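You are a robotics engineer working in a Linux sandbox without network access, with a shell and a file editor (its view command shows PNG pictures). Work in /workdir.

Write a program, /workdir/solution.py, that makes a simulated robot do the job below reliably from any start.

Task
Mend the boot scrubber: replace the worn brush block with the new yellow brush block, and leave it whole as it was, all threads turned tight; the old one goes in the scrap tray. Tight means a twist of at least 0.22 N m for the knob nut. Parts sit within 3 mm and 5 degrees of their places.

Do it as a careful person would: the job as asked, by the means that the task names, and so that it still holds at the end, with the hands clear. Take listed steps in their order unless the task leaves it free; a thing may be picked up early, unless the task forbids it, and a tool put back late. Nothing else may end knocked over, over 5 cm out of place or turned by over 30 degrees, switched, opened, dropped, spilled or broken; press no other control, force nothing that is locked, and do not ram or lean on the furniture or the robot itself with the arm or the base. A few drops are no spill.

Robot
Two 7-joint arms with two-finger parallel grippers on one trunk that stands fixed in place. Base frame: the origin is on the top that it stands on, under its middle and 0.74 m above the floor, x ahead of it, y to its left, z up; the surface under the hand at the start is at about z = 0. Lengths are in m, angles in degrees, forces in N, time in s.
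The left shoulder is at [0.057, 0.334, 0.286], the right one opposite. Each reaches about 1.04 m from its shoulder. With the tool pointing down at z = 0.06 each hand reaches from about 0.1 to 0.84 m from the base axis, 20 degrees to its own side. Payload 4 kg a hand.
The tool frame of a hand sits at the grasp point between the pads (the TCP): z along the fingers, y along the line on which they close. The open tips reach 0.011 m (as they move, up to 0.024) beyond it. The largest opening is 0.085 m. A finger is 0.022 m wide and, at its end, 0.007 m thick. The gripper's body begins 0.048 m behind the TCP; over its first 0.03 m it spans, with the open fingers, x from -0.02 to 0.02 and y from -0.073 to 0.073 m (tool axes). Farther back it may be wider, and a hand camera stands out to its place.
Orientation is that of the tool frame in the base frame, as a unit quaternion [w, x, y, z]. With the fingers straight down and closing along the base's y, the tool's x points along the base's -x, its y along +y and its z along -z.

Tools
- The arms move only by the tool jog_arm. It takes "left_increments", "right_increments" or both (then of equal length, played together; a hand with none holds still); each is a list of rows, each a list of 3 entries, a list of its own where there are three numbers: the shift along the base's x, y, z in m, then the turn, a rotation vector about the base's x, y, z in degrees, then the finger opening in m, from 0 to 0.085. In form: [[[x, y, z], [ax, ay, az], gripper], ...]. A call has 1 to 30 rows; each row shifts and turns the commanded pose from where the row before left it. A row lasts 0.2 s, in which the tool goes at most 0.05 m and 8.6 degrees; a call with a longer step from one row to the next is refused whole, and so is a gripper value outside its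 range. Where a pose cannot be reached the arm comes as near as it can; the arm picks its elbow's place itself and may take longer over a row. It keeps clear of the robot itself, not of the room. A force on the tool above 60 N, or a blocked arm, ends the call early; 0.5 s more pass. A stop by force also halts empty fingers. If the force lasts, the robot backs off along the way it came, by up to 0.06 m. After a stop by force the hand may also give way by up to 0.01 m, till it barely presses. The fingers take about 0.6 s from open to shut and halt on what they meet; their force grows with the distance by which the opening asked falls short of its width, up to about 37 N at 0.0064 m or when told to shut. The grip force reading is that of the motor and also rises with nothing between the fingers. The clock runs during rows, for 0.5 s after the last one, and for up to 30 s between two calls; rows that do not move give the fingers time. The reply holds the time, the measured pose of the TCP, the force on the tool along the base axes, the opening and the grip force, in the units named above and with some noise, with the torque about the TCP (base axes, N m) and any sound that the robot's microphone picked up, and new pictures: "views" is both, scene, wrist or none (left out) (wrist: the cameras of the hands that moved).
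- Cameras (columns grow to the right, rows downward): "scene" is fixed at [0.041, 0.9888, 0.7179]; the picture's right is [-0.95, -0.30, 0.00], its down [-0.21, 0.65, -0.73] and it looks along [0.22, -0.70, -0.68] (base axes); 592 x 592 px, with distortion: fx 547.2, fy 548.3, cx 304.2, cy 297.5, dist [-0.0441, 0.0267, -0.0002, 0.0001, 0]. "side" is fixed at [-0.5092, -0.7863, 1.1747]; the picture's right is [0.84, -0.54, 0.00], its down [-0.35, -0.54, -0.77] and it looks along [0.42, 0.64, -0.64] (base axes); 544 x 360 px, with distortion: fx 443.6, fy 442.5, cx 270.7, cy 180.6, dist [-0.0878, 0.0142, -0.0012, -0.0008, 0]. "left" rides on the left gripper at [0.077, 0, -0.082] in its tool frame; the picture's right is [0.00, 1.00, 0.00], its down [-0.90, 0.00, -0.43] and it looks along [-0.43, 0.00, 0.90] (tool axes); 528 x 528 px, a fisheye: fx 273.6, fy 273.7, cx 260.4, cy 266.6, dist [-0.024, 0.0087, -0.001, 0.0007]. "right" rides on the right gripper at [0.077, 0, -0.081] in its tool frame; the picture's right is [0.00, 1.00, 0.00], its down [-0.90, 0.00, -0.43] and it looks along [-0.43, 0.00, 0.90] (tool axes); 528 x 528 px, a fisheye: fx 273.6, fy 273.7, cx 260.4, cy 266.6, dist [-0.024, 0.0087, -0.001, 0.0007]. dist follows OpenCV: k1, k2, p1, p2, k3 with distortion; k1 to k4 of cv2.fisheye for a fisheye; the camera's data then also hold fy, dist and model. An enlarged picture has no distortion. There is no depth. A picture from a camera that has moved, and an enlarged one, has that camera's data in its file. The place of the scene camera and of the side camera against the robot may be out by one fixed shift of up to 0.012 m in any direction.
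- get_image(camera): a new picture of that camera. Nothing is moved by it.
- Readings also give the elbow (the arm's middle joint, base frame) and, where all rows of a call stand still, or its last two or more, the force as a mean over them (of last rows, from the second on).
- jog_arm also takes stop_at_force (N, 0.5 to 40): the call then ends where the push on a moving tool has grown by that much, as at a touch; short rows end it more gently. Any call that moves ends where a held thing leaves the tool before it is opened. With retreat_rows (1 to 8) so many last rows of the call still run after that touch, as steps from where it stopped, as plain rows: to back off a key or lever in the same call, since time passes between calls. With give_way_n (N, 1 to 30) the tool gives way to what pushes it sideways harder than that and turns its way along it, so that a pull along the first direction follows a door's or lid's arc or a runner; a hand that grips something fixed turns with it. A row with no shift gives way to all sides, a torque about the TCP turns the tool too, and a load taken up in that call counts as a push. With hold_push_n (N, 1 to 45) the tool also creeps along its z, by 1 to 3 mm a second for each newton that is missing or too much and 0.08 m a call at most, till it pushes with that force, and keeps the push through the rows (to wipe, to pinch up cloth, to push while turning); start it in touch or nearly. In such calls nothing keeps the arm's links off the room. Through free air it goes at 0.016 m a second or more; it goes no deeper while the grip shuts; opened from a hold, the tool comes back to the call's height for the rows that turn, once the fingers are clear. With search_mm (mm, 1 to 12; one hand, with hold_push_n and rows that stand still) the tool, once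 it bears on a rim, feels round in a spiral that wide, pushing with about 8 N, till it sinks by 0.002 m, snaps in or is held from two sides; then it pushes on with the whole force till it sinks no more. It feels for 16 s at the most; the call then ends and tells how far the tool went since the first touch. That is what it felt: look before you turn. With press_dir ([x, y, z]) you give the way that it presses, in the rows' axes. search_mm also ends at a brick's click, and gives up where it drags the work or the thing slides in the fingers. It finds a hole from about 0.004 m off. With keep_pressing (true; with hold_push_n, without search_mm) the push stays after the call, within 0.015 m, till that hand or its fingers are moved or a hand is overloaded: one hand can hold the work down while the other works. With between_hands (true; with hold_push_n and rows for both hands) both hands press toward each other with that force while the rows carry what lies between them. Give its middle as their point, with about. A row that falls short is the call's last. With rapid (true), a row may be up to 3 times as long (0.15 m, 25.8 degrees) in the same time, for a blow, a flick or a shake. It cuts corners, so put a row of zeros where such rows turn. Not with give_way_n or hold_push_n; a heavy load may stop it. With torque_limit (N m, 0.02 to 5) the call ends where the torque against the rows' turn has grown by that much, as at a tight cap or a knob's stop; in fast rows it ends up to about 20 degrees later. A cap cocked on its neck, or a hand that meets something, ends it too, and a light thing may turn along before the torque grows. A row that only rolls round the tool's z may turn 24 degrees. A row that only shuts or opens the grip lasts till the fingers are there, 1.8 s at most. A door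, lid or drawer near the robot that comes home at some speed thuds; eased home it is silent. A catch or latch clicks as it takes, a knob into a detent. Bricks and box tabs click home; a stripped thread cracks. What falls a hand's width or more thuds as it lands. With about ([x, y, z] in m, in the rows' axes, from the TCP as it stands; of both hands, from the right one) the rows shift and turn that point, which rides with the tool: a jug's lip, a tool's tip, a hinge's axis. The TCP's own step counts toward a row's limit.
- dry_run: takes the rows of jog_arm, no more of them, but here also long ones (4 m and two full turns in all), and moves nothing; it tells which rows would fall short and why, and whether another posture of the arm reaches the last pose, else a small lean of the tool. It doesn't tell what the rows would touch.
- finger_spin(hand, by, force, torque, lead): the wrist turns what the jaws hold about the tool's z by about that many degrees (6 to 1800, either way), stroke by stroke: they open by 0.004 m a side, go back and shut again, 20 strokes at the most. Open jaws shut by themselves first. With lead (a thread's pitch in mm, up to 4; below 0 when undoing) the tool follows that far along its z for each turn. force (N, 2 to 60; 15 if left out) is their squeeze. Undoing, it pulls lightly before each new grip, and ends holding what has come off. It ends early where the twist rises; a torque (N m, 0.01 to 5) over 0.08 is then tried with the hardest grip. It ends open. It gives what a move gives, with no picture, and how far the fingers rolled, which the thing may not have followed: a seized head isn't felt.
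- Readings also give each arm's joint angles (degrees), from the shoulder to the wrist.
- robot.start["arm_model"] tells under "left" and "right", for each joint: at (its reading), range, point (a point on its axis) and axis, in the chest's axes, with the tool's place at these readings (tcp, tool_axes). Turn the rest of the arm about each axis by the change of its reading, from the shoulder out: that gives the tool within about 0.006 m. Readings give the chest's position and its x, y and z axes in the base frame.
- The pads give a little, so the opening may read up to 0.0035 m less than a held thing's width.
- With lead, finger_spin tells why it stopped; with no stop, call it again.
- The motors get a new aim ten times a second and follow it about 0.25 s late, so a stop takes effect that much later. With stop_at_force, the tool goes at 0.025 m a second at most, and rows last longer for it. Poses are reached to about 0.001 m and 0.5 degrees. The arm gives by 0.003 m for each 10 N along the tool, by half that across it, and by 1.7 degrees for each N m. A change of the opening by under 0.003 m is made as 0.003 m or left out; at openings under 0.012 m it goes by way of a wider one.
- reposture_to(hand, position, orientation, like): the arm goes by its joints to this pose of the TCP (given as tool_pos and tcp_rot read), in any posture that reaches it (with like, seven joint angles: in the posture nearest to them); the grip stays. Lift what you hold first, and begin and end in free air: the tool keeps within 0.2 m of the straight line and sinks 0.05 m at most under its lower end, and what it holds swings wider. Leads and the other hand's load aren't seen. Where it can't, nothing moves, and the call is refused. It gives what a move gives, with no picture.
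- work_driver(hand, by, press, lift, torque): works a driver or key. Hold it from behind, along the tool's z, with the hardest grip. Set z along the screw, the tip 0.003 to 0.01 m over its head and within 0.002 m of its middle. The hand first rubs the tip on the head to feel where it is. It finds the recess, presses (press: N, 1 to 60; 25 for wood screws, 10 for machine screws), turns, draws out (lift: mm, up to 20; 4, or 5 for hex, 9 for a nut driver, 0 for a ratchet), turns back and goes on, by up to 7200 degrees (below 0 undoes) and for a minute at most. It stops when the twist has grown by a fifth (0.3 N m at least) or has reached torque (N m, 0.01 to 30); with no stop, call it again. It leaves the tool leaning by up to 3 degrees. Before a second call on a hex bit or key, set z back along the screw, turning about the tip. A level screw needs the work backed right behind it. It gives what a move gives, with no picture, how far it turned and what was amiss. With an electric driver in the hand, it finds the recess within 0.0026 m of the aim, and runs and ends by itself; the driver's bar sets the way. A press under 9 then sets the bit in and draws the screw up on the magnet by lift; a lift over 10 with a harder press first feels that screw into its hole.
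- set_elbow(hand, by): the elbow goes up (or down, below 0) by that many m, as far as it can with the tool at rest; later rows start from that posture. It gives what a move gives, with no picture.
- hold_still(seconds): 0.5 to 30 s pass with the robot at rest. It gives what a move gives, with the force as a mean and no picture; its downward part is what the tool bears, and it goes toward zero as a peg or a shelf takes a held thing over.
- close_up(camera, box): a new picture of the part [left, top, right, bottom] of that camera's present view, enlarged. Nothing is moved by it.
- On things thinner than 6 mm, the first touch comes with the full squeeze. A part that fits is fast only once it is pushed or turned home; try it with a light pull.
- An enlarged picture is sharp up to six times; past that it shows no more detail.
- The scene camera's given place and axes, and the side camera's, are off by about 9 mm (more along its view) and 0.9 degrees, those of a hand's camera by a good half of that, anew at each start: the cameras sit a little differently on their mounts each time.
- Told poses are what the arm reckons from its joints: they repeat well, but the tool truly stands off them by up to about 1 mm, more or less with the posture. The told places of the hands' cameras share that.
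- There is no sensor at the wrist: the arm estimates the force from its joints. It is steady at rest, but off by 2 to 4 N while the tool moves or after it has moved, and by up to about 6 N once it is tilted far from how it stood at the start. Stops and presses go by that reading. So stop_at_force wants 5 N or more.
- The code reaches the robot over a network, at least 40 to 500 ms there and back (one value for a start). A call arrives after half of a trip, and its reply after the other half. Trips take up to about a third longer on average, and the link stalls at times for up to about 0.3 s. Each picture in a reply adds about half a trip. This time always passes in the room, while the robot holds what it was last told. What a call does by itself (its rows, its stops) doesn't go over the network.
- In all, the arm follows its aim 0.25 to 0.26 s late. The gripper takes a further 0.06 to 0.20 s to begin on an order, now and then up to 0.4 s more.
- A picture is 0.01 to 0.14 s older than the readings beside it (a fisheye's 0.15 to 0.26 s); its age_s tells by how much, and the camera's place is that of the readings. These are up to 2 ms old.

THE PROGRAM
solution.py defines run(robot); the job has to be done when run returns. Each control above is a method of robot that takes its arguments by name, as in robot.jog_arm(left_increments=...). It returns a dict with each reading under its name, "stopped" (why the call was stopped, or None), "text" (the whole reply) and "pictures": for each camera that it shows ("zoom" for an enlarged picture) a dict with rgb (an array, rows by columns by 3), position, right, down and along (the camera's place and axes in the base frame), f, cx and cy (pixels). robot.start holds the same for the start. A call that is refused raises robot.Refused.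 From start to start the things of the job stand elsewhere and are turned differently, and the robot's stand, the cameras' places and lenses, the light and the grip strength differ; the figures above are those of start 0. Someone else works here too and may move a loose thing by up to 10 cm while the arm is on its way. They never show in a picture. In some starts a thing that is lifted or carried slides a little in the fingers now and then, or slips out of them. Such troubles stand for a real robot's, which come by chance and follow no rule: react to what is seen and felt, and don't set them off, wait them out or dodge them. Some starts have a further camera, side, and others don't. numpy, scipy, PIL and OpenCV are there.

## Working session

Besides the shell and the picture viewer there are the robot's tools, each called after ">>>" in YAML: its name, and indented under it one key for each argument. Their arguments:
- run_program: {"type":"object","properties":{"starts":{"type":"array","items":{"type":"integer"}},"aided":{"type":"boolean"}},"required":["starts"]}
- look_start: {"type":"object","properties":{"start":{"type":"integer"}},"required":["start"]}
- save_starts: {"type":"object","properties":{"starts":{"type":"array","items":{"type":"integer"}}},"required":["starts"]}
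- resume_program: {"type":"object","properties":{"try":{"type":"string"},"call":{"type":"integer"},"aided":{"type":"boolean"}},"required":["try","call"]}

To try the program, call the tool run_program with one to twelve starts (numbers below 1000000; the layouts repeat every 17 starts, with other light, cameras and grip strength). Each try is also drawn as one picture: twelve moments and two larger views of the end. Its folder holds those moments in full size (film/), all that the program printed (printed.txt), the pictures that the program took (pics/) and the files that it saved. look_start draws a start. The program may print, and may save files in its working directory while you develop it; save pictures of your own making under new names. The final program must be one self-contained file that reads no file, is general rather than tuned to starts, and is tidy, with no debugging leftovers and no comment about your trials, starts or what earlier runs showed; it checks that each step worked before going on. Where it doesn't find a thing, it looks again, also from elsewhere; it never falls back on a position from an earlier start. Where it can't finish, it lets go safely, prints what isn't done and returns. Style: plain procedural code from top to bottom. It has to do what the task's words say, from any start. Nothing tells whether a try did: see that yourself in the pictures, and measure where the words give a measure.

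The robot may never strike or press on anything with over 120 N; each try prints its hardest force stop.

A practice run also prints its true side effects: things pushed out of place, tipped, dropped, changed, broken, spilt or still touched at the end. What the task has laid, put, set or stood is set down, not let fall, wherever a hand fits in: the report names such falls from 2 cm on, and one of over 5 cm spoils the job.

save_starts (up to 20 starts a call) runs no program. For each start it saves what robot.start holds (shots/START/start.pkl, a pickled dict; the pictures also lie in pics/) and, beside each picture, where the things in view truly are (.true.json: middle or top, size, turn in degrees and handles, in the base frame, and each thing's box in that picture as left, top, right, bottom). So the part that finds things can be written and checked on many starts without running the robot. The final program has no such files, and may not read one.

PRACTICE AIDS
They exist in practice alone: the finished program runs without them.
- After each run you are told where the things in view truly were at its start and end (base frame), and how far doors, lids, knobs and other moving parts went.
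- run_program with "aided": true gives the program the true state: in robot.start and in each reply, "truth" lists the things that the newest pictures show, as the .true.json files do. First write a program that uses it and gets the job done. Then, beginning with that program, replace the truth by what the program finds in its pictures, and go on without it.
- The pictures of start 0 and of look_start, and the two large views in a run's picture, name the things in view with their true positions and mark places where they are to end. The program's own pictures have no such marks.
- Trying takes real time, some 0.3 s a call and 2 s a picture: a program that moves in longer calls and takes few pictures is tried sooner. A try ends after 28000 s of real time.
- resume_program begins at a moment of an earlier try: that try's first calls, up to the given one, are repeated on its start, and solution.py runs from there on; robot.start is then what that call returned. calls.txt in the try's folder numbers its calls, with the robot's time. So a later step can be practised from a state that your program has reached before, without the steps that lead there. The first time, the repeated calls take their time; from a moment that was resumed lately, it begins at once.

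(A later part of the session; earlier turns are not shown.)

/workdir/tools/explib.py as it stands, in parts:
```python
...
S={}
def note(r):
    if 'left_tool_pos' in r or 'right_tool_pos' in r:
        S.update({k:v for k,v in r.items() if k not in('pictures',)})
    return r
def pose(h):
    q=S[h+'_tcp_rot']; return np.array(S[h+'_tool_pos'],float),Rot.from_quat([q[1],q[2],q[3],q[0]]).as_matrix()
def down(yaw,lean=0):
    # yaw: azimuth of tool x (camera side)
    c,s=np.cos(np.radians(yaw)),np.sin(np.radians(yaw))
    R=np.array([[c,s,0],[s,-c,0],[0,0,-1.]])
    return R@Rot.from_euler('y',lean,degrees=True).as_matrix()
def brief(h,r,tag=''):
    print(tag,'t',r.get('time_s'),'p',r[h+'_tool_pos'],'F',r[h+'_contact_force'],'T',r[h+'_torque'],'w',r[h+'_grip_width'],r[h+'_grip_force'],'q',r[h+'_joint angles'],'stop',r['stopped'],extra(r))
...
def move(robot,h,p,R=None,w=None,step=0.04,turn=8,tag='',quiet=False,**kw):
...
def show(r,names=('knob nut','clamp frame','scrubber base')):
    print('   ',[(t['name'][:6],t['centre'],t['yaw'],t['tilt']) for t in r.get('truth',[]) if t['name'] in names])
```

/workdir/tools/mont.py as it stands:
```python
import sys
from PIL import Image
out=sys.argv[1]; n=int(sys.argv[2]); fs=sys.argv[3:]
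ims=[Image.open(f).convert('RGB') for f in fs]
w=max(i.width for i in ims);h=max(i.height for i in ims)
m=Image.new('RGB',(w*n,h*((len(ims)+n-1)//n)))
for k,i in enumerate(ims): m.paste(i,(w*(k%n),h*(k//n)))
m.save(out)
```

View /workdir/runs/003_start4/film.png

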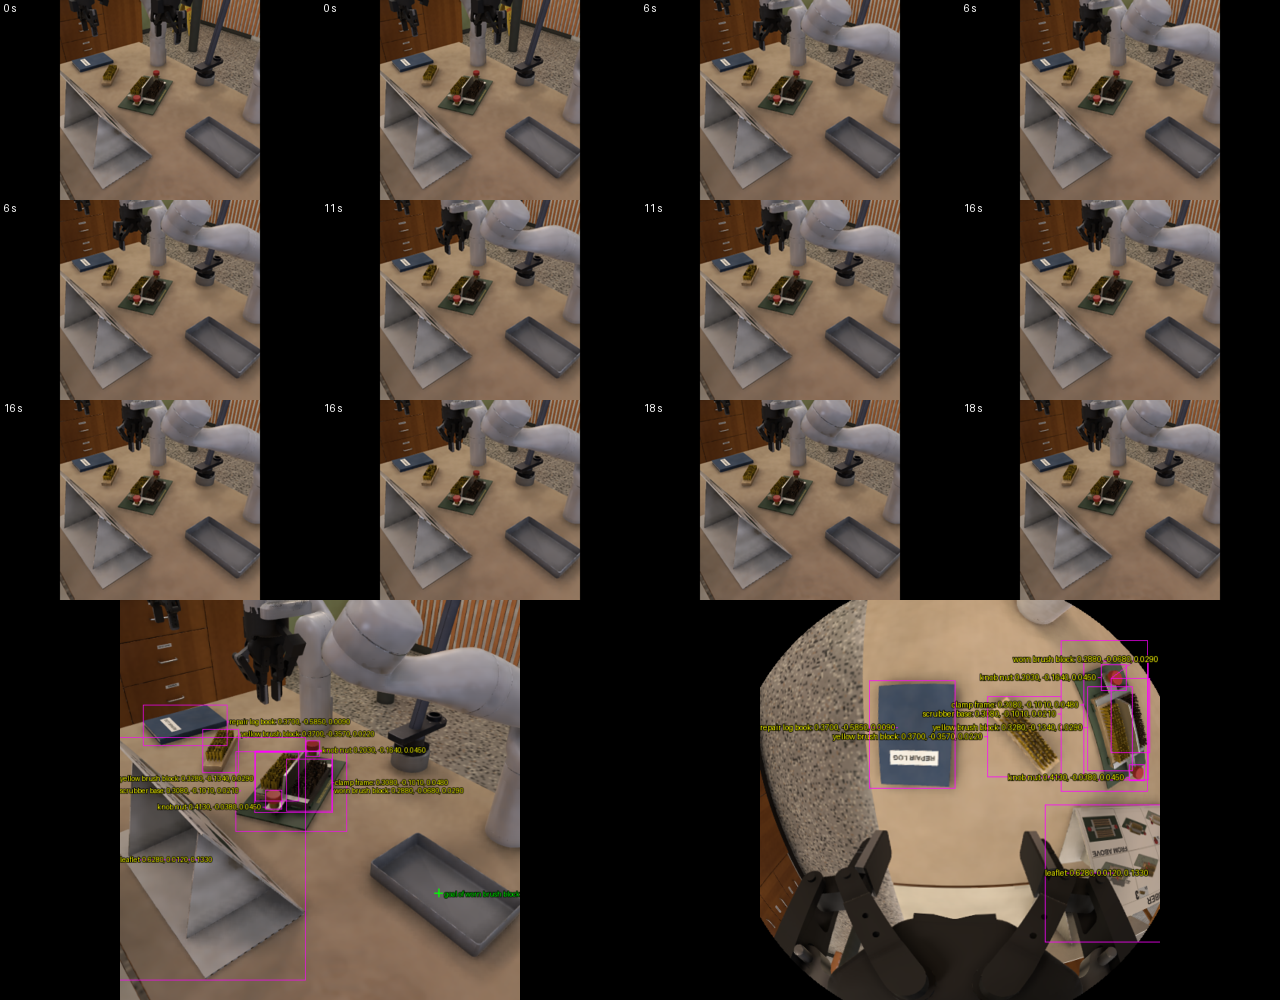

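```bash
cd /workdir; cat > tools/kin0.py <<'E'
import pickle,numpy as np
from scipy.spatial.transform import Rotation as Rot
np.set_printoptions(precision=4,suppress=True,linewidth=200)
def fk(m,q):
    R=np.eye(3);t=np.zeros(3);P=[];A=[]
    for i in range(7):
        p=np.array(m['point'][i]);a=np.array(m['axis'][i]);a/=np.linalg.norm(a)
        P.append(R@p+t);A.append(R@a)
        r=Rot.from_rotvec(a*np.radians(q[i]-m['at'][i])).as_matrix()
        t=R@(p-r@p)+t;R=R@r
    return np.array(P),np.array(A),R@np.array(m['tcp'])+t,R@np.array(m['tool_axes']).T
for s in range(17):
    st=pickle.load(open(f'shots/{s}/start.pkl','rb'))
    print(s,st['left_joint angles'],st['right_joint angles'],[ (c,p['rgb'].shape[:2],p['f']) for c,p in st['pictures'].items()])
for s in (0,4):
  st=pickle.load(open(f'shots/{s}/start.pkl','rb'))
  for h in('left','right'):
    P,A,t,R=fk(st['arm_model'][h],np.zeros(7))
    print(h);print(np.hstack([P,A]));print(t,R.T.ravel())
for s in range(17):
    st=pickle.load(open(f'shots/{s}/start.pkl','rb'))
    for h in('left','right'):
        p=st['pictures'][h];q=st[h+'_tcp_rot'];R=Rot.from_quat(q[1:]+q[:1]).as_matrix()
        print(R.T@(p['position']-st[h+'_tool_pos']),R.T@p['along'],end='  ')
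    print()
E
python3 tools/kin0.py
```

```text
0 [-35.4, 26.7, 9.0, 81.4, -4.2, 72.2, -135.3] [47.3, 21.2, 0.9, 78.7, -0.3, 80.1, 133.6] [('scene', (592, 592), 547.2), ('right', (528, 528), 273.6), ('left', (528, 528), 273.6), ('side', (360, 544), 443.6)]
1 [-51.8, 37.7, -90.5, 95.2, 37.8, 86.1, 138.2] [20.7, 9.7, -19.2, 87.8, 3.2, 83.1, 139.9] [('scene', (592, 592), 600.3), ('right', (528, 528), 273.6), ('left', (528, 528), 273.6), ('side', (360, 544), 443.6)]
2 [27.5, 13.1, 60.4, 91.5, -11.3, 82.2, -146.0] [47.8, 23.7, 0.6, 84.2, -0.2, 72.0, 132.8] [('scene', (592, 592), 763.6), ('right', (528, 528), 273.6), ('left', (528, 528), 273.6), ('side', (360, 544), 343.7)]
3 [-18.7, 25.0, 23.0, 81.8, -9.8, 75.2, -137.8] [52.4, 26.3, 2.4, 73.8, -1.1, 80.0, 130.0] [('scene', (592, 592), 571.9), ('right', (528, 528), 273.6), ('left', (528, 528), 273.6), ('side', (360, 544), 443.6)]
4 [24.3, 10.6, -16.1, 86.6, 2.9, 83.2, 139.4] [-27.9, 30.4, -65.2, 82.9, 27.6, 83.9, 143.0] [('scene', (592, 592), 632.7), ('right', (528, 528), 273.6), ('left', (528, 528), 273.6), ('side', (360, 544), 443.6)]
5 [-58.9, 31.5, -89.2, 94.9, 31.7, 85.3, 147.1] [21.3, 27.7, -21.4, 81.3, 10.3, 72.9, 136.5] [('scene', (592, 592), 763.6), ('right', (528, 528), 273.6), ('left', (528, 528), 273.6), ('side', (360, 544), 443.6)]
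6 [36.9, 27.1, 63.8, 81.9, -24.1, 85.8, -153.9] [21.7, 22.7, -17.2, 72.7, 6.5, 85.6, 141.9] [('scene', (592, 592), 633.9), ('right', (528, 528), 273.6), ('left', (528, 528), 273.6), ('side', (360, 544), 437.3)]
7 [22.6, 27.7, -20.0, 80.6, 9.5, 73.2, 136.9] [12.8, 31.1, 54.0, 76.2, -24.8, 84.8, -140.7] [('scene', (592, 592), 630.5), ('right', (528, 528), 273.6), ('left', (528, 528), 273.6), ('side', (360, 544), 443.6)]
8 [14.3, 35.2, -26.6, 62.9, 15.0, 85.0, 142.1] [121.0, -41.4, 78.0, 97.5, 40.4, 92.1, 135.1] [('scene', (592, 592), 763.6), ('right', (528, 528), 273.6), ('left', (528, 528), 273.6), ('side', (360, 544), 345.7)]
9 [31.7, 23.5, 63.7, 91.3, -21.4, 78.7, -145.6] [38.0, 16.9, -6.9, 82.7, 2.0, 80.5, 135.1] [('scene', (592, 592), 660.4), ('right', (528, 528), 273.6), ('left', (528, 528), 273.6), ('side', (360, 544), 400.4)]
10 [24.6, 11.5, -16.5, 88.9, 3.3, 80.0, 138.6] [111.7, -37.9, 75.9, 99.3, 36.6, 91.1, 141.3] [('scene', (592, 592), 604.6), ('right', (528, 528), 273.6), ('left', (528, 528), 273.6), ('side', (360, 544), 434.5)]
11 [0.3, 18.2, 37.5, 94.8, -11.6, 70.9, -140.5] [51.3, 25.8, 1.2, 72.7, -0.5, 81.4, 129.8] [('scene', (592, 592), 565.9), ('right', (528, 528), 273.6), ('left', (528, 528), 273.6), ('side', (360, 544), 443.6)]
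12 [-48.3, 36.8, -85.5, 95.9, 37.0, 82.5, 138.4] [16.0, 22.2, -22.9, 78.9, 8.6, 80.6, 141.4] [('scene', (592, 592), 570.2), ('right', (528, 528), 273.6), ('left', (528, 528), 273.6), ('side', (360, 544), 443.6)]
13 [33.3, 21.9, 51.5, 93.9, -17.8, 72.8, -158.4] [45.0, 18.2, 0.6, 77.8, -0.2, 83.9, 135.7] [('scene', (592, 592), 553.4), ('right', (528, 528), 273.6), ('left', (528, 528), 273.6), ('side', (360, 544), 443.6)]
14 [-4.1, 25.8, 35.5, 87.6, -15.5, 71.4, -138.2] [52.9, 27.0, 1.4, 62.6, -0.6, 90.4, 128.3] [('scene', (592, 592), 598.1), ('right', (528, 528), 273.6), ('left', (528, 528), 273.6), ('side', (360, 544), 400.9)]
15 [29.7, 17.1, 61.3, 101.7, -15.8, 70.5, -144.0] [48.1, 22.0, 0.7, 75.6, -0.3, 82.4, 132.7] [('scene', (592, 592), 581.3), ('right', (528, 528), 273.6), ('left', (528, 528), 273.6), ('side', (360, 544), 339.2)]
16 [8.5, 16.9, -24.0, 83.7, 6.8, 80.9, 147.3] [-28.0, 31.2, -67.8, 80.4, 28.8, 87.1, 141.9] [('scene', (592, 592), 616.2), ('right', (528, 528), 273.6), ('left', (528, 528), 273.6), ('side', (360, 544), 443.6)]
left
[[ 0.06    0.33   -0.1283  0.      0.     -1.    ]
 [ 0.06    0.3354 -0.      0.      1.      0.    ]
 [ 0.06    0.3418  0.2104 -0.     -0.      1.    ]
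 [ 0.06    0.3354  0.4208  0.0001  1.      0.    ]
 [ 0.0599  0.329   0.6292 -0.0001  0.      1.    ]
 [ 0.0599  0.3288  0.7352  0.0001  1.      0.0001]
 [ 0.06    0.3287  0.9027 -0.     -0.      1.    ]]
[0.06   0.3287 1.0447] [-1.      0.0002 -0.     -0.0002 -1.     -0.     -0.     -0.      1.    ]
right
[[ 0.06   -0.33   -0.1283  0.      0.      1.    ]
 [ 0.06   -0.3353  0.      0.      1.      0.    ]
 [ 0.06   -0.3418  0.2104  0.      0.     -1.    ]
 [ 0.0599 -0.3354  0.4208 -0.0001  1.      0.    ]
 [ 0.0599 -0.329   0.6293 -0.      0.     -1.    ]
 [ 0.06   -0.3288  0.7352 -0.0001  1.     -0.    ]
 [ 0.06   -0.3287  0.9027 -0.0001  0.     -1.    ]]
[ 0.06   -0.3287  1.0447] [-1.     -0.0002  0.0001  0.0002 -1.     -0.      0.0001 -0.      1.    ]
left
[[ 0.06    0.33   -0.1283  0.      0.     -1.    ]
 [ 0.06    0.3354  0.     -0.      1.      0.    ]
 [ 0.06    0.3417  0.2104 -0.     -0.      1.    ]
 [ 0.06    0.3354  0.4208 -0.      1.      0.    ]
 [ 0.0599  0.329   0.6292 -0.0001 -0.      1.    ]
 [ 0.0599  0.3288  0.7351  0.0001  1.      0.0001]
 [ 0.0598  0.3286  0.9026 -0.0002 -0.0001  1.    ]]
[0.0598 0.3286 1.0446] [-1.      0.0001 -0.0002 -0.0001 -1.     -0.0001 -0.0002 -0.0001  1.    ]
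right
[[ 0.06   -0.33   -0.1283  0.      0.      1.    ]
 [ 0.06   -0.3353  0.      0.      1.      0.    ]
 [ 0.06   -0.3418  0.2104 -0.0001  0.     -1.    ]
 [ 0.06   -0.3354  0.4208  0.      1.      0.0001]
 [ 0.06   -0.329   0.6293 -0.0001  0.     -1.    ]
 [ 0.0601 -0.3288  0.7352 -0.      1.      0.    ]
 [ 0.0601 -0.3287  0.9026 -0.0001  0.0001 -1.    ]]
[ 0.0601 -0.3288  1.0447] [-1.     -0.      0.0001  0.     -1.     -0.0001  0.0001 -0.0001  1.    ]
[ 0.0785  0.0002 -0.0822] [-0.43   -0.0018  0.9029]  [ 0.0759  0.0001 -0.0829] [-0.4311 -0.0008  0.9023]  
[ 0.0785  0.0002 -0.0823] [-0.4306  0.0004  0.9025]  [ 0.0758  0.0001 -0.0826] [-0.431   0.      0.9023]  
[ 0.0787 -0.0002 -0.0822] [-0.4309 -0.0009  0.9024]  [ 0.0758  0.0004 -0.0828] [-0.4304 -0.0013  0.9026]  
[ 0.0783  0.     -0.0822] [-0.4294  0.0006  0.9031]  [ 0.0759  0.0006 -0.083 ] [-0.4288 -0.0001  0.9034]  
[ 0.0785  0.     -0.0822] [-0.4301  0.0002  0.9027]  [ 0.0758  0.0005 -0.0831] [-0.4298  0.0003  0.9029]  
[ 0.0785  0.0001 -0.0821] [-0.4299 -0.0005  0.9029]  [ 0.0757  0.0002 -0.0832] [-0.4286 -0.0002  0.9035]  
[ 0.0784  0.0006 -0.0821] [-0.4315 -0.0006  0.9021]  [ 0.0756  0.0001 -0.0829] [-0.4314  0.0007  0.9022]  
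[ 0.0782 -0.0001 -0.0821] [-0.4293  0.0011  0.9032]  [ 0.0758  0.0003 -0.083 ] [-0.4291  0.0011  0.9033]  
[ 0.0783  0.     -0.0823] [-0.4307  0.      0.9025]  [ 0.0755  0.0004 -0.0831] [-0.4309  0.0003  0.9025]  
[ 0.0775  0.0004 -0.0799] [-0.4305 -0.0009  0.9026]  [ 0.076   0.0002 -0.0831] [-0.4305  0.0004  0.9026]  
[ 0.0784  0.0005 -0.0821] [-0.43   -0.0002  0.9028]  [ 0.0758  0.0004 -0.0832] [-0.4293 -0.001   0.9032]  
[ 0.0784  0.0002 -0.0823] [-0.4299  0.      0.9029]  [ 0.0756  0.0004 -0.0828] [-0.4308  0.0004  0.9025]  
[ 0.0784  0.0002 -0.0823] [-0.4296 -0.0006  0.903 ]  [ 0.0758  0.0005 -0.0829] [-0.4299 -0.0008  0.9028]  
[ 0.0783  0.0001 -0.0822] [-0.4287  0.0006  0.9035]  [ 0.0757  0.0004 -0.083 ] [-0.4299 -0.0002  0.9029]  
[ 0.0787  0.0002 -0.0821] [-0.4324  0.0004  0.9017]  [ 0.0744  0.0004 -0.0802] [-0.4316 -0.0001  0.902 ]  
[ 0.0785  0.0003 -0.0823] [-0.4292 -0.0015  0.9033]  [ 0.0759  0.0005 -0.083 ] [-0.4292 -0.0016  0.9033]  
[ 0.0783  0.0003 -0.0821] [-0.429  -0.0015  0.9033]  [ 0.0758  0.0002 -0.0828] [-0.4297 -0.0007  0.903 ]  
```

```bash
cd /workdir; cat >> tools/explib.py <<'E'
def rodr(a,ang):
    K=np.array([[0,-a[2],a[1]],[a[2],0,-a[0]],[-a[1],a[0],0]]);return np.eye(3)+np.sin(ang)*K+(1-np.cos(ang))*K@K
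def fk(h,q):
    m=S['arm_model'][h]
    R=np.eye(3);t=np.array([0,0,0.2858]);P=[];A=[]
    for i in range(7):
        p=np.array(m['point'][i]);a=np.array(m['axis'][i]);a/=np.linalg.norm(a)
        P.append(R@p+t);A.append(R@a)
        r=rodr(a,np.radians(q[i]-m['at'][i]))
        t=R@(p-r@p)+t;R=R@r
    return np.array(P),np.array(A),R@np.array(m['tcp'])+t,R@np.array(m['tool_axes']).T
def ik(h,p,R):
    sg=1 if h=='left' else -1
    p=np.array(p,float)
    w=p-0.3095*R[:,2]-[0.06,0.33*sg,0.2858]
    az=np.degrees(np.arctan2(w[1],w[0])); d=np.clip(np.linalg.norm(w),0.2,0.73)
    q4=180-np.degrees(np.arccos((0.4208**2+0.3144**2-d*d)/(2*0.4208*0.3144)))
    q2=np.degrees(np.arctan2(np.hypot(*w[:2]),w[2])-np.arccos((0.4208**2+d*d-0.3144**2)/(2*0.4208*d)))
    rel=(np.degrees(np.arctan2(R[1,0],R[0,0]))-az+180)%360-180
    q=np.array([-sg*az,q2,0,q4,0,180-q2-q4,-sg*rel])
    for it in range(20):
        P,A,t,Rt=fk(h,q)
        e=np.r_[p-t,Rot.from_matrix(R@Rt.T).as_rotvec()]
        J=np.vstack([np.cross(A,t-P).T,A.T]);J[:,2]=0
        q+=np.degrees(J.T@np.linalg.solve(J@J.T+1e-4*np.eye(6),e))
    return q
def repo(robot,h,p,R,tag='repo'):
    q=ik(h,p,R);x=Rot.from_matrix(R).as_quat()
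    try:
        r=note(robot.reposture_to(hand=h,position=[float(v) for v in p],orientation=[float(x[3]),float(x[0]),float(x[1]),float(x[2])],like=q.tolist()))
    except robot.Refused as e:
        print(tag,'REFUSED',e,q.round(1));return None
    brief(h,r,tag+str(q.round(0)));return r
E
cat > tools/e1.py <<'E'
def run(robot):
    note(robot.start); h='left'
    k=np.array([0.413,-0.038])
    repo(robot,'right',[0.4,-0.5,0.35],down(-30),tag='park')
    repo(robot,h,[k[0],k[1],0.35],down(31),tag='over')
    robot.get_image(camera=h)
    move(robot,h,[k[0],k[1],0.12],down(31),w=0.05,tag='over')
    robot.get_image(camera=h)
    move(robot,h,[k[0],k[1],0.12],down(31),w=0.05,tag='again')
    move(robot,h,[k[0],k[1],0.063],down(31),w=0.05,tag='down',step=0.015)
    r=robot.get_image(camera=h); show(r)
    r=robot.close_up(camera=h,box=[180,260,340,420])
    for i in range(8):
        r=note(robot.finger_spin(hand=h,by=-360,lead=-1.5,force=20,torque=0.8)); brief(h,r,'spin')
        show(robot.get_image(camera=h))
        if r[h+'_grip_width']<0.035: break
    p,R=pose(h)
    move(robot,h,p+[0,0,0.03],w=0.02,stop_at_force=10,tag='lift')
    show(robot.get_image(camera=h))
    r=robot.close_up(camera=h,box=[180,220,340,380])
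    r=robot.close_up(camera='scene',box=[180,250,280,350])
E
cat tools/explib.py tools/e1.py > solution.py
```

```text
(no output)
```

>>> run_program:
  starts: [4]
  aided: true

```text
start 4: the program ran to its end; ended at 316 s after 29 calls; force stops 0; side effects: scrubber nut is still touched; picture: runs/004_start4/film.png
truly, at the start (base frame, m): scrubber base middle [0.308, -0.101, 0.021], turned -149.0 degrees; yellow brush block middle [0.328, -0.134, 0.029], turned -149.0 degrees; yellow brush block middle [0.37, -0.357, 0.022], turned -134.0 degrees; clamp frame middle [0.308, -0.101, 0.048], turned -149.0 degrees; knob nut middle [0.413, -0.038, 0.045], turned -149.0 degrees; knob nut middle [0.203, -0.164, 0.045], turned -149.0 degrees; worn brush block middle [0.288, -0.068, 0.029], turned -149.0 degrees; scrap tray top [0.31, 0.345, 0.004], turned -90.0 degrees; leaflet middle [0.628, 0.012, 0.133], turned -89.0 degrees; scrap tray middle [0.31, 0.345, 0.018], turned -90.0 degrees
truly, at the end (base frame, m): scrubber base middle [0.308, -0.101, 0.021], turned -149.0 degrees; yellow brush block middle [0.328, -0.134, 0.029], turned -149.0 degrees; yellow brush block middle [0.37, -0.357, 0.022], turned -134.0 degrees; clamp frame middle [0.307, -0.101, 0.048], turned -149.0 degrees; knob nut middle [0.412, -0.038, 0.077], turned -146.0 degrees; knob nut middle [0.203, -0.164, 0.045], turned -149.0 degrees; worn brush block middle [0.287, -0.067, 0.029], turned -149.0 degrees; scrap tray top [0.31, 0.345, 0.004], turned -90.0 degrees; leaflet middle [0.628, 0.012, 0.133], turned -89.0 degrees; repair log book middle [0.37, -0.585, 0.009], turned -93.0 degrees; scrap tray middle [0.31, 0.345, 0.018], turned -90.0 degrees
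0691] F [-0.5, -0.5, 1.1] T [0.23, -0.12, 0.08] w 0.0489 0.0 q [52.9, 42.9, 10.9, 91.0, -9.8, 47.7, -69.7] stop None fingers rolled: -360.0 | strokes: 4
    [('scrubb', [0.308, -0.101, 0.021], -149.0, 0), ('clamp ', [0.308, -0.101, 0.048], -149.0, 0), ('knob n', [0.413, -0.038, 0.05], -147.0, 0), ('knob n', [0.203, -0.164, 0.045], -149.0, 0)]
spin t 238.0 p [0.4128, -0.0384, 0.0702] F [-1.5, -0.9, 1.3] T [0.14, -0.16, -0.04] w 0.0489 0.1 q [52.4, 42.7, 10.5, 91.0, -9.9, 47.9, -69.4] stop None fingers rolled: -360.0 | strokes: 4
    [('scrubb', [0.308, -0.101, 0.021], -149.0, 0), ('clamp ', [0.308, -0.101, 0.048], -149.0, 0), ('knob n', [0.413, -0.038, 0.051], -147.0, 0), ('knob n', [0.203, -0.164, 0.045], -149.0, 0)]
spin t 279.8 p [0.4124, -0.0388, 0.0713] F [-1.0, 0.4, 0.7] T [0.1, -0.18, -0.2] w 0.0489 0.0 q [52.2, 43.0, 10.6, 90.1, -10.2, 49.2, -69.6] stop None fingers rolled: -360.0 | strokes: 4
    [('scrubb', [0.308, -0.101, 0.021], -149.0, 0), ('clamp ', [0.307, -0.101, 0.048], -149.0, 0), ('knob n', [0.412, -0.038, 0.052], -146.0, 0), ('knob n', [0.203, -0.164, 0.045], -149.0, 0)]
spin t 294.1 p [0.412, -0.0395, 0.0715] F [-0.2, 1.6, 0.2] T [-0.25, -0.09, 0.03] w 0.0497 0.0 q [56.2, 43.1, 17.0, 91.1, -16.1, 49.0, -89.0] stop the twist at the wrist rose to the torque asked for fingers rolled: -11.0 | strokes: 2 | stopped: the twist at the wrist rose to the torque asked for
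    [('scrubb', [0.308, -0.101, 0.021], -149.0, 0), ('clamp ', [0.307, -0.101, 0.048], -149.0, 0), ('knob n', [0.412, -0.038, 0.052], -148.0, 0), ('knob n', [0.203, -0.164, 0.045], -149.0, 0)]
spin t 311.4 p [0.4117, -0.0397, 0.0714] F [-1.1, -0.3, 0.4] T [0.04, -0.11, -0.09] w 0.0484 0.1 q [55.5, 42.8, 16.2, 91.6, -16.2, 48.3, -87.3] stop the twist at the wrist rose to the torque asked for fingers rolled: -53.0 | strokes: 2 | stopped: the twist at the wrist rose to the torque asked for
    [('scrubb', [0.308, -0.101, 0.021], -149.0, 0), ('clamp ', [0.307, -0.101, 0.048], -149.0, 0), ('knob n', [0.412, -0.038, 0.052], -146.0, 0), ('knob n', [0.203, -0.164, 0.045], -149.0, 0)]
lift t 314.0 p [0.4117, -0.0398, 0.1018] F [0.2, 0.0, -0.5] T [0.05, -0.02, -0.13] w 0.0328 38.1 q [56.1, 40.1, 17.0, 90.2, -15.2, 52.3, -88.2] stop None left joints allow a turn about the tool's z of: [320.0, -120.0]
    [('scrubb', [0.308, -0.101, 0.021], -149.0, 0), ('clamp ', [0.307, -0.101, 0.048], -149.0, 0), ('knob n', [0.412, -0.039, 0.078], -146.0, 0), ('knob n', [0.203, -0.164, 0.045], -149.0, 0)]
```

```bash
cd /workdir; cat runs/004*/printed.txt | cut -c1-600
```

```text
park[-27.   9.   0.  88.   0.  82.  -3.] t 8.3 p [0.3999, -0.4996, 0.3499] F [1.1, 0.0, 0.5] T [-0.18, 0.4, 0.05] w 0.0853 0.0 q [-28.8, 9.4, -2.5, 88.3, 0.4, 82.3, -3.9] stop None 
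over[ 46.  28.   0.  62.   0.  90. -77.] t 20.1 p [0.4129, -0.0376, 0.3505] F [-1.6, -0.3, 0.0] T [0.19, -0.23, -0.09] w 0.0853 0.0 q [46.0, 27.6, 0.2, 62.3, -0.3, 90.1, -76.7] stop None 
over t 22.7 p [0.4132, -0.0392, 0.12] F [-1.5, -0.1, -0.2] T [0.04, -0.24, -0.03] w 0.0504 0.0 q [46.6, 38.1, 0.5, 88.5, -0.1, 53.6, -77.5] stop None left joints allow a turn about the tool's z of: [300.0, -140.0]
again t 24.2 p [0.4128, -0.0374, 0.1193] F [0.3, 0.1, 0.9] T [0.04, 0.09, -0.04] w 0.0504 0.0 q [45.9, 37.9, 0.1, 89.0, -0.4, 53.2, -76.4] stop None left joints allow a turn about the tool's z of: [300.0, -140.0]
down t 25.8 p [0.4126, -0.0378, 0.0628] F [-1.1, 0.5, 0.3] T [-0.01, -0.2, 0.02] w 0.0504 0.1 q [46.4, 42.9, 0.5, 92.0, -0.3, 45.0, -76.7] stop None left joints allow a turn about the tool's z of: [300.0, -140.0]
    [('scrubb', [0.308, -0.101, 0.021], -149.0, 0), ('clamp ', [0.308, -0.101, 0.048], -149.0, 0), ('knob n', [0.413, -0.038, 0.045], -149.0, 0), ('knob n', [0.203, -0.164, 0.045], -149.0, 0)]
spin t 67.1 p [0.4122, -0.0388, 0.0646] F [-0.6, 0.4, 0.0] T [0.06, 0.01, -0.03] w 0.0489 0.0 q [50.4, 42.7, 6.1, 92.0, -4.6, 45.5, -74.0] stop None fingers rolled: -360.0 | strokes: 4
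    [('scrubb', [0.308, -0.101, 0.021], -149.0, 0), ('clamp ', [0.308, -0.101, 0.048], -149.0, 0), ('knob n', [0.413, -0.038, 0.046], -149.0, 0), ('knob n', [0.203, -0.164, 0.045], -149.0, 0)]
spin t 109.6 p [0.4123, -0.0386, 0.0663] F [-1.0, 0.8, -0.5] T [-0.02, -0.13, -0.05] w 0.0489 0.0 q [53.7, 43.1, 11.7, 91.3, -9.9, 47.2, -69.9] stop None fingers rolled: -360.0 | strokes: 4
    [('scrubb', [0.308, -0.101, 0.021], -149.0, 0), ('clamp ', [0.308, -0.101, 0.048], -149.0, 0), ('knob n', [0.413, -0.038, 0.047], -148.0, 0), ('knob n', [0.203, -0.164, 0.045], -149.0, 0)]
spin t 153.2 p [0.4123, -0.0388, 0.0675] F [-1.6, 0.3, 0.0] T [0.05, -0.21, -0.13] w 0.0489 0.2 q [53.3, 43.0, 11.3, 91.2, -9.8, 47.5, -69.7] stop None fingers rolled: -360.0 | strokes: 4
    [('scrubb', [0.308, -0.101, 0.021], -149.0, 0), ('clamp ', [0.308, -0.101, 0.048], -149.0, 0), ('knob n', [0.413, -0.038, 0.049], -148.0, 0), ('knob n', [0.203, -0.164, 0.045], -149.0, 0)]
spin t 195.6 p [0.4128, -0.0384, 0.0691] F [-0.5, -0.5, 1.1] T [0.23, -0.12, 0.08] w 0.0489 0.0 q [52.9, 42.9, 10.9, 91.0, -9.8, 47.7, -69.7] stop None fingers rolled: -360.0 | strokes: 4
    [('scrubb', [0.308, -0.101, 0.021], -149.0, 0), ('clamp ', [0.308, -0.101, 0.048], -149.0, 0), ('knob n', [0.413, -0.038, 0.05], -147.0, 0), ('knob n', [0.203, -0.164, 0.045], -149.0, 0)]
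spin t 238.0 p [0.4128, -0.0384, 0.0702] F [-1.5, -0.9, 1.3] T [0.14, -0.16, -0.04] w 0.0489 0.1 q [52.4, 42.7, 10.5, 91.0, -9.9, 47.9, -69.4] stop None fingers rolled: -360.0 | strokes: 4
    [('scrubb', [0.308, -0.101, 0.021], -149.0, 0), ('clamp ', [0.308, -0.101, 0.048], -149.0, 0), ('knob n', [0.413, -0.038, 0.051], -147.0, 0), ('knob n', [0.203, -0.164, 0.045], -149.0, 0)]
spin t 279.8 p [0.4124, -0.0388, 0.0713] F [-1.0, 0.4, 0.7] T [0.1, -0.18, -0.2] w 0.0489 0.0 q [52.2, 43.0, 10.6, 90.1, -10.2, 49.2, -69.6] stop None fingers rolled: -360.0 | strokes: 4
    [('scrubb', [0.308, -0.101, 0.021], -149.0, 0), ('clamp ', [0.307, -0.101, 0.048], -149.0, 0), ('knob n', [0.412, -0.038, 0.052], -146.0, 0), ('knob n', [0.203, -0.164, 0.045], -149.0, 0)]
spin t 294.1 p [0.412, -0.0395, 0.0715] F [-0.2, 1.6, 0.2] T [-0.25, -0.09, 0.03] w 0.0497 0.0 q [56.2, 43.1, 17.0, 91.1, -16.1, 49.0, -89.0] stop the twist at the wrist rose to the torque asked for fingers rolled: -11.0 | strokes: 2 | stopped: the twist at the wrist rose to the torque asked for
    [('scrubb', [0.308, -0.101, 0.021], -149.0, 0), ('clamp ', [0.307, -0.101, 0.048], -149.0, 0), ('knob n', [0.412, -0.038, 0.052], -148.0, 0), ('knob n', [0.203, -0.164, 0.045], -149.0, 0)]
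spin t 311.4 p [0.4117, -0.0397, 0.0714] F [-1.1, -0.3, 0.4] T [0.04, -0.11, -0.09] w 0.0484 0.1 q [55.5, 42.8, 16.2, 91.6, -16.2, 48.3, -87.3] stop the twist at the wrist rose to the torque asked for fingers rolled: -53.0 | strokes: 2 | stopped: the twist at the wrist rose to the torque asked for
    [('scrubb', [0.308, -0.101, 0.021], -149.0, 0), ('clamp ', [0.307, -0.101, 0.048], -149.0, 0), ('knob n', [0.412, -0.038, 0.052], -146.0, 0), ('knob n', [0.203, -0.164, 0.045], -149.0, 0)]
lift t 314.0 p [0.4117, -0.0398, 0.1018] F [0.2, 0.0, -0.5] T [0.05, -0.02, -0.13] w 0.0328 38.1 q [56.1, 40.1, 17.0, 90.2, -15.2, 52.3, -88.2] stop None left joints allow a turn about the tool's z of: [320.0, -120.0]
    [('scrubb', [0.308, -0.101, 0.021], -149.0, 0), ('clamp ', [0.307, -0.101, 0.048], -149.0, 0), ('knob n', [0.412, -0.039, 0.078], -146.0, 0), ('knob n', [0.203, -0.164, 0.045], -149.0, 0)]
```

```bash
cd /workdir; ls runs/004*/pics/*.png; cat runs/004*/calls.txt | tail -12; cd runs/004*/pics; python3 ../../../tools/mont.py ../../../view/a.png 3 $(ls *.png | grep -v ^000 | sed -n '1,4p') $(ls *.png | tail -2)
```

```text
runs/004_start4/pics/000_left.png
runs/004_start4/pics/000_right.png
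runs/004_start4/pics/000_scene.png
runs/004_start4/pics/000_side.png
runs/004_start4/pics/005_left.png
runs/004_start4/pics/007_left.png
runs/004_start4/pics/011_left.png
runs/004_start4/pics/012_zoom.png
runs/004_start4/pics/015_left.png
runs/004_start4/pics/018_left.png
runs/004_start4/pics/021_left.png
runs/004_start4/pics/024_left.png
runs/004_start4/pics/027_left.png
runs/004_start4/pics/030_left.png
runs/004_start4/pics/032_left.png
runs/004_start4/pics/035_left.png
runs/004_start4/pics/037_left.png
runs/004_start4/pics/038_zoom.png
runs/004_start4/pics/039_zoom.png
18 238.0 s finger_spin
19 238.3 s get_image
20 279.8 s finger_spin
21 280.2 s get_image
22 294.1 s finger_spin
23 294.4 s get_image
24 311.4 s finger_spin
25 311.7 s get_image
26 314.0 s jog_arm
27 314.3 s get_image
28 314.8 s close_up
29 315.3 s close_up
```

View /workdir/view/a.png

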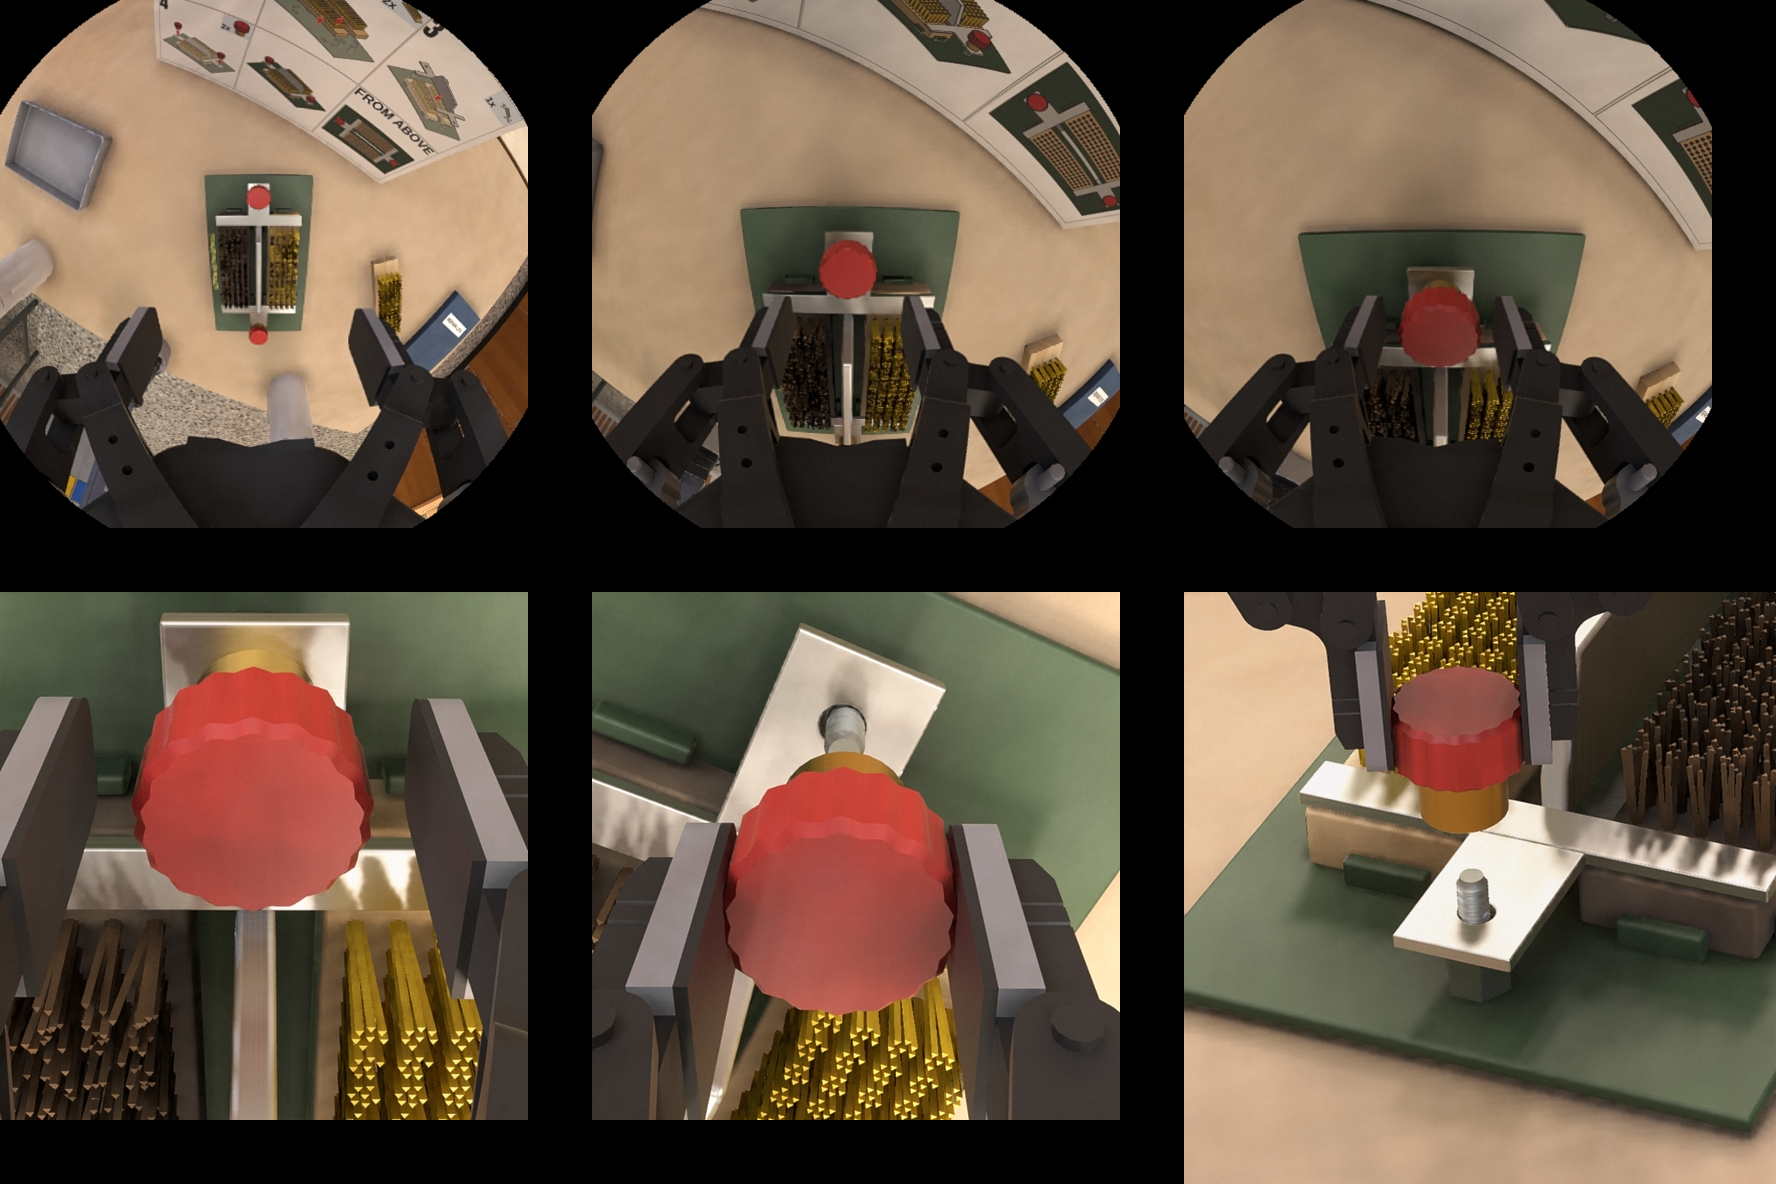

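```bash
cd /workdir; cat > tools/e2.py <<'E'
def jog(robot,h,rows,tag='',**kw):
    r=note(robot.jog_arm(**{h+'_increments':rows},**kw));brief(h,r,tag+str(r[h+'_tcp_rot']));return r
def run(robot):
    note(robot.start); h='left'
    k=np.array([0.413,-0.038]); Z=[0,0,0]
    repo(robot,'right',[0.4,-0.5,0.35],down(-30),tag='park')
    repo(robot,h,[0.4,0.12,0.2],down(31),tag='over')
    move(robot,h,[0.4,0.12,0.035],down(31),w=0.0,tag='low')
    for i in range(3): jog(robot,h,[[Z,Z,0]],'zero')
    for i in range(4): jog(robot,h,[[[0,0.0003,0],Z,0]],'y+.3')
    for i in range(4): jog(robot,h,[[[0,-0.0003,0],Z,0]],'y-.3')
    jog(robot,h,[[[0,0,-0.004],Z,0]]*5,'touch',stop_at_force=6)
    jog(robot,h,[[Z,Z,0]],'zero')
    jog(robot,h,[[[0,0,-0.004],Z,0]],'press')
    for i in range(2): jog(robot,h,[[Z,Z,0]],'zero')
    jog(robot,h,[[[0,0,0.004],Z,0]],'unpress')
    move(robot,h,[0.4,0.12,0.13],down(-46),w=0.05,tag='up')
    move(robot,h,[k[0],k[1],0.13],down(-46-120),w=0.05,tag='over')
    move(robot,h,[k[0],k[1],0.063],down(-46-120),w=0.044,tag='down',step=0.015)
    for i in range(11):
        jog(robot,h,[[Z,Z,0.02 if i==0 else 0.031]],'shut')
        r=jog(robot,h,[[[0,0,0.00125*20/360],[0,0,20],0.02 if i==0 else 0.031]]*12,'roll'); show(r)
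        if i==10: break
        jog(robot,h,[[Z,Z,0.044]],'open')
        r=jog(robot,h,[[Z,[0,0,-20],0.044]]*12,'back'); show(r)
    r=jog(robot,h,[[[0,0,0.005],Z,0.031]]*5,'lift',stop_at_force=8);show(r)
E
cat tools/explib.py tools/e2.py > solution.py
```

```text
(no output)
```

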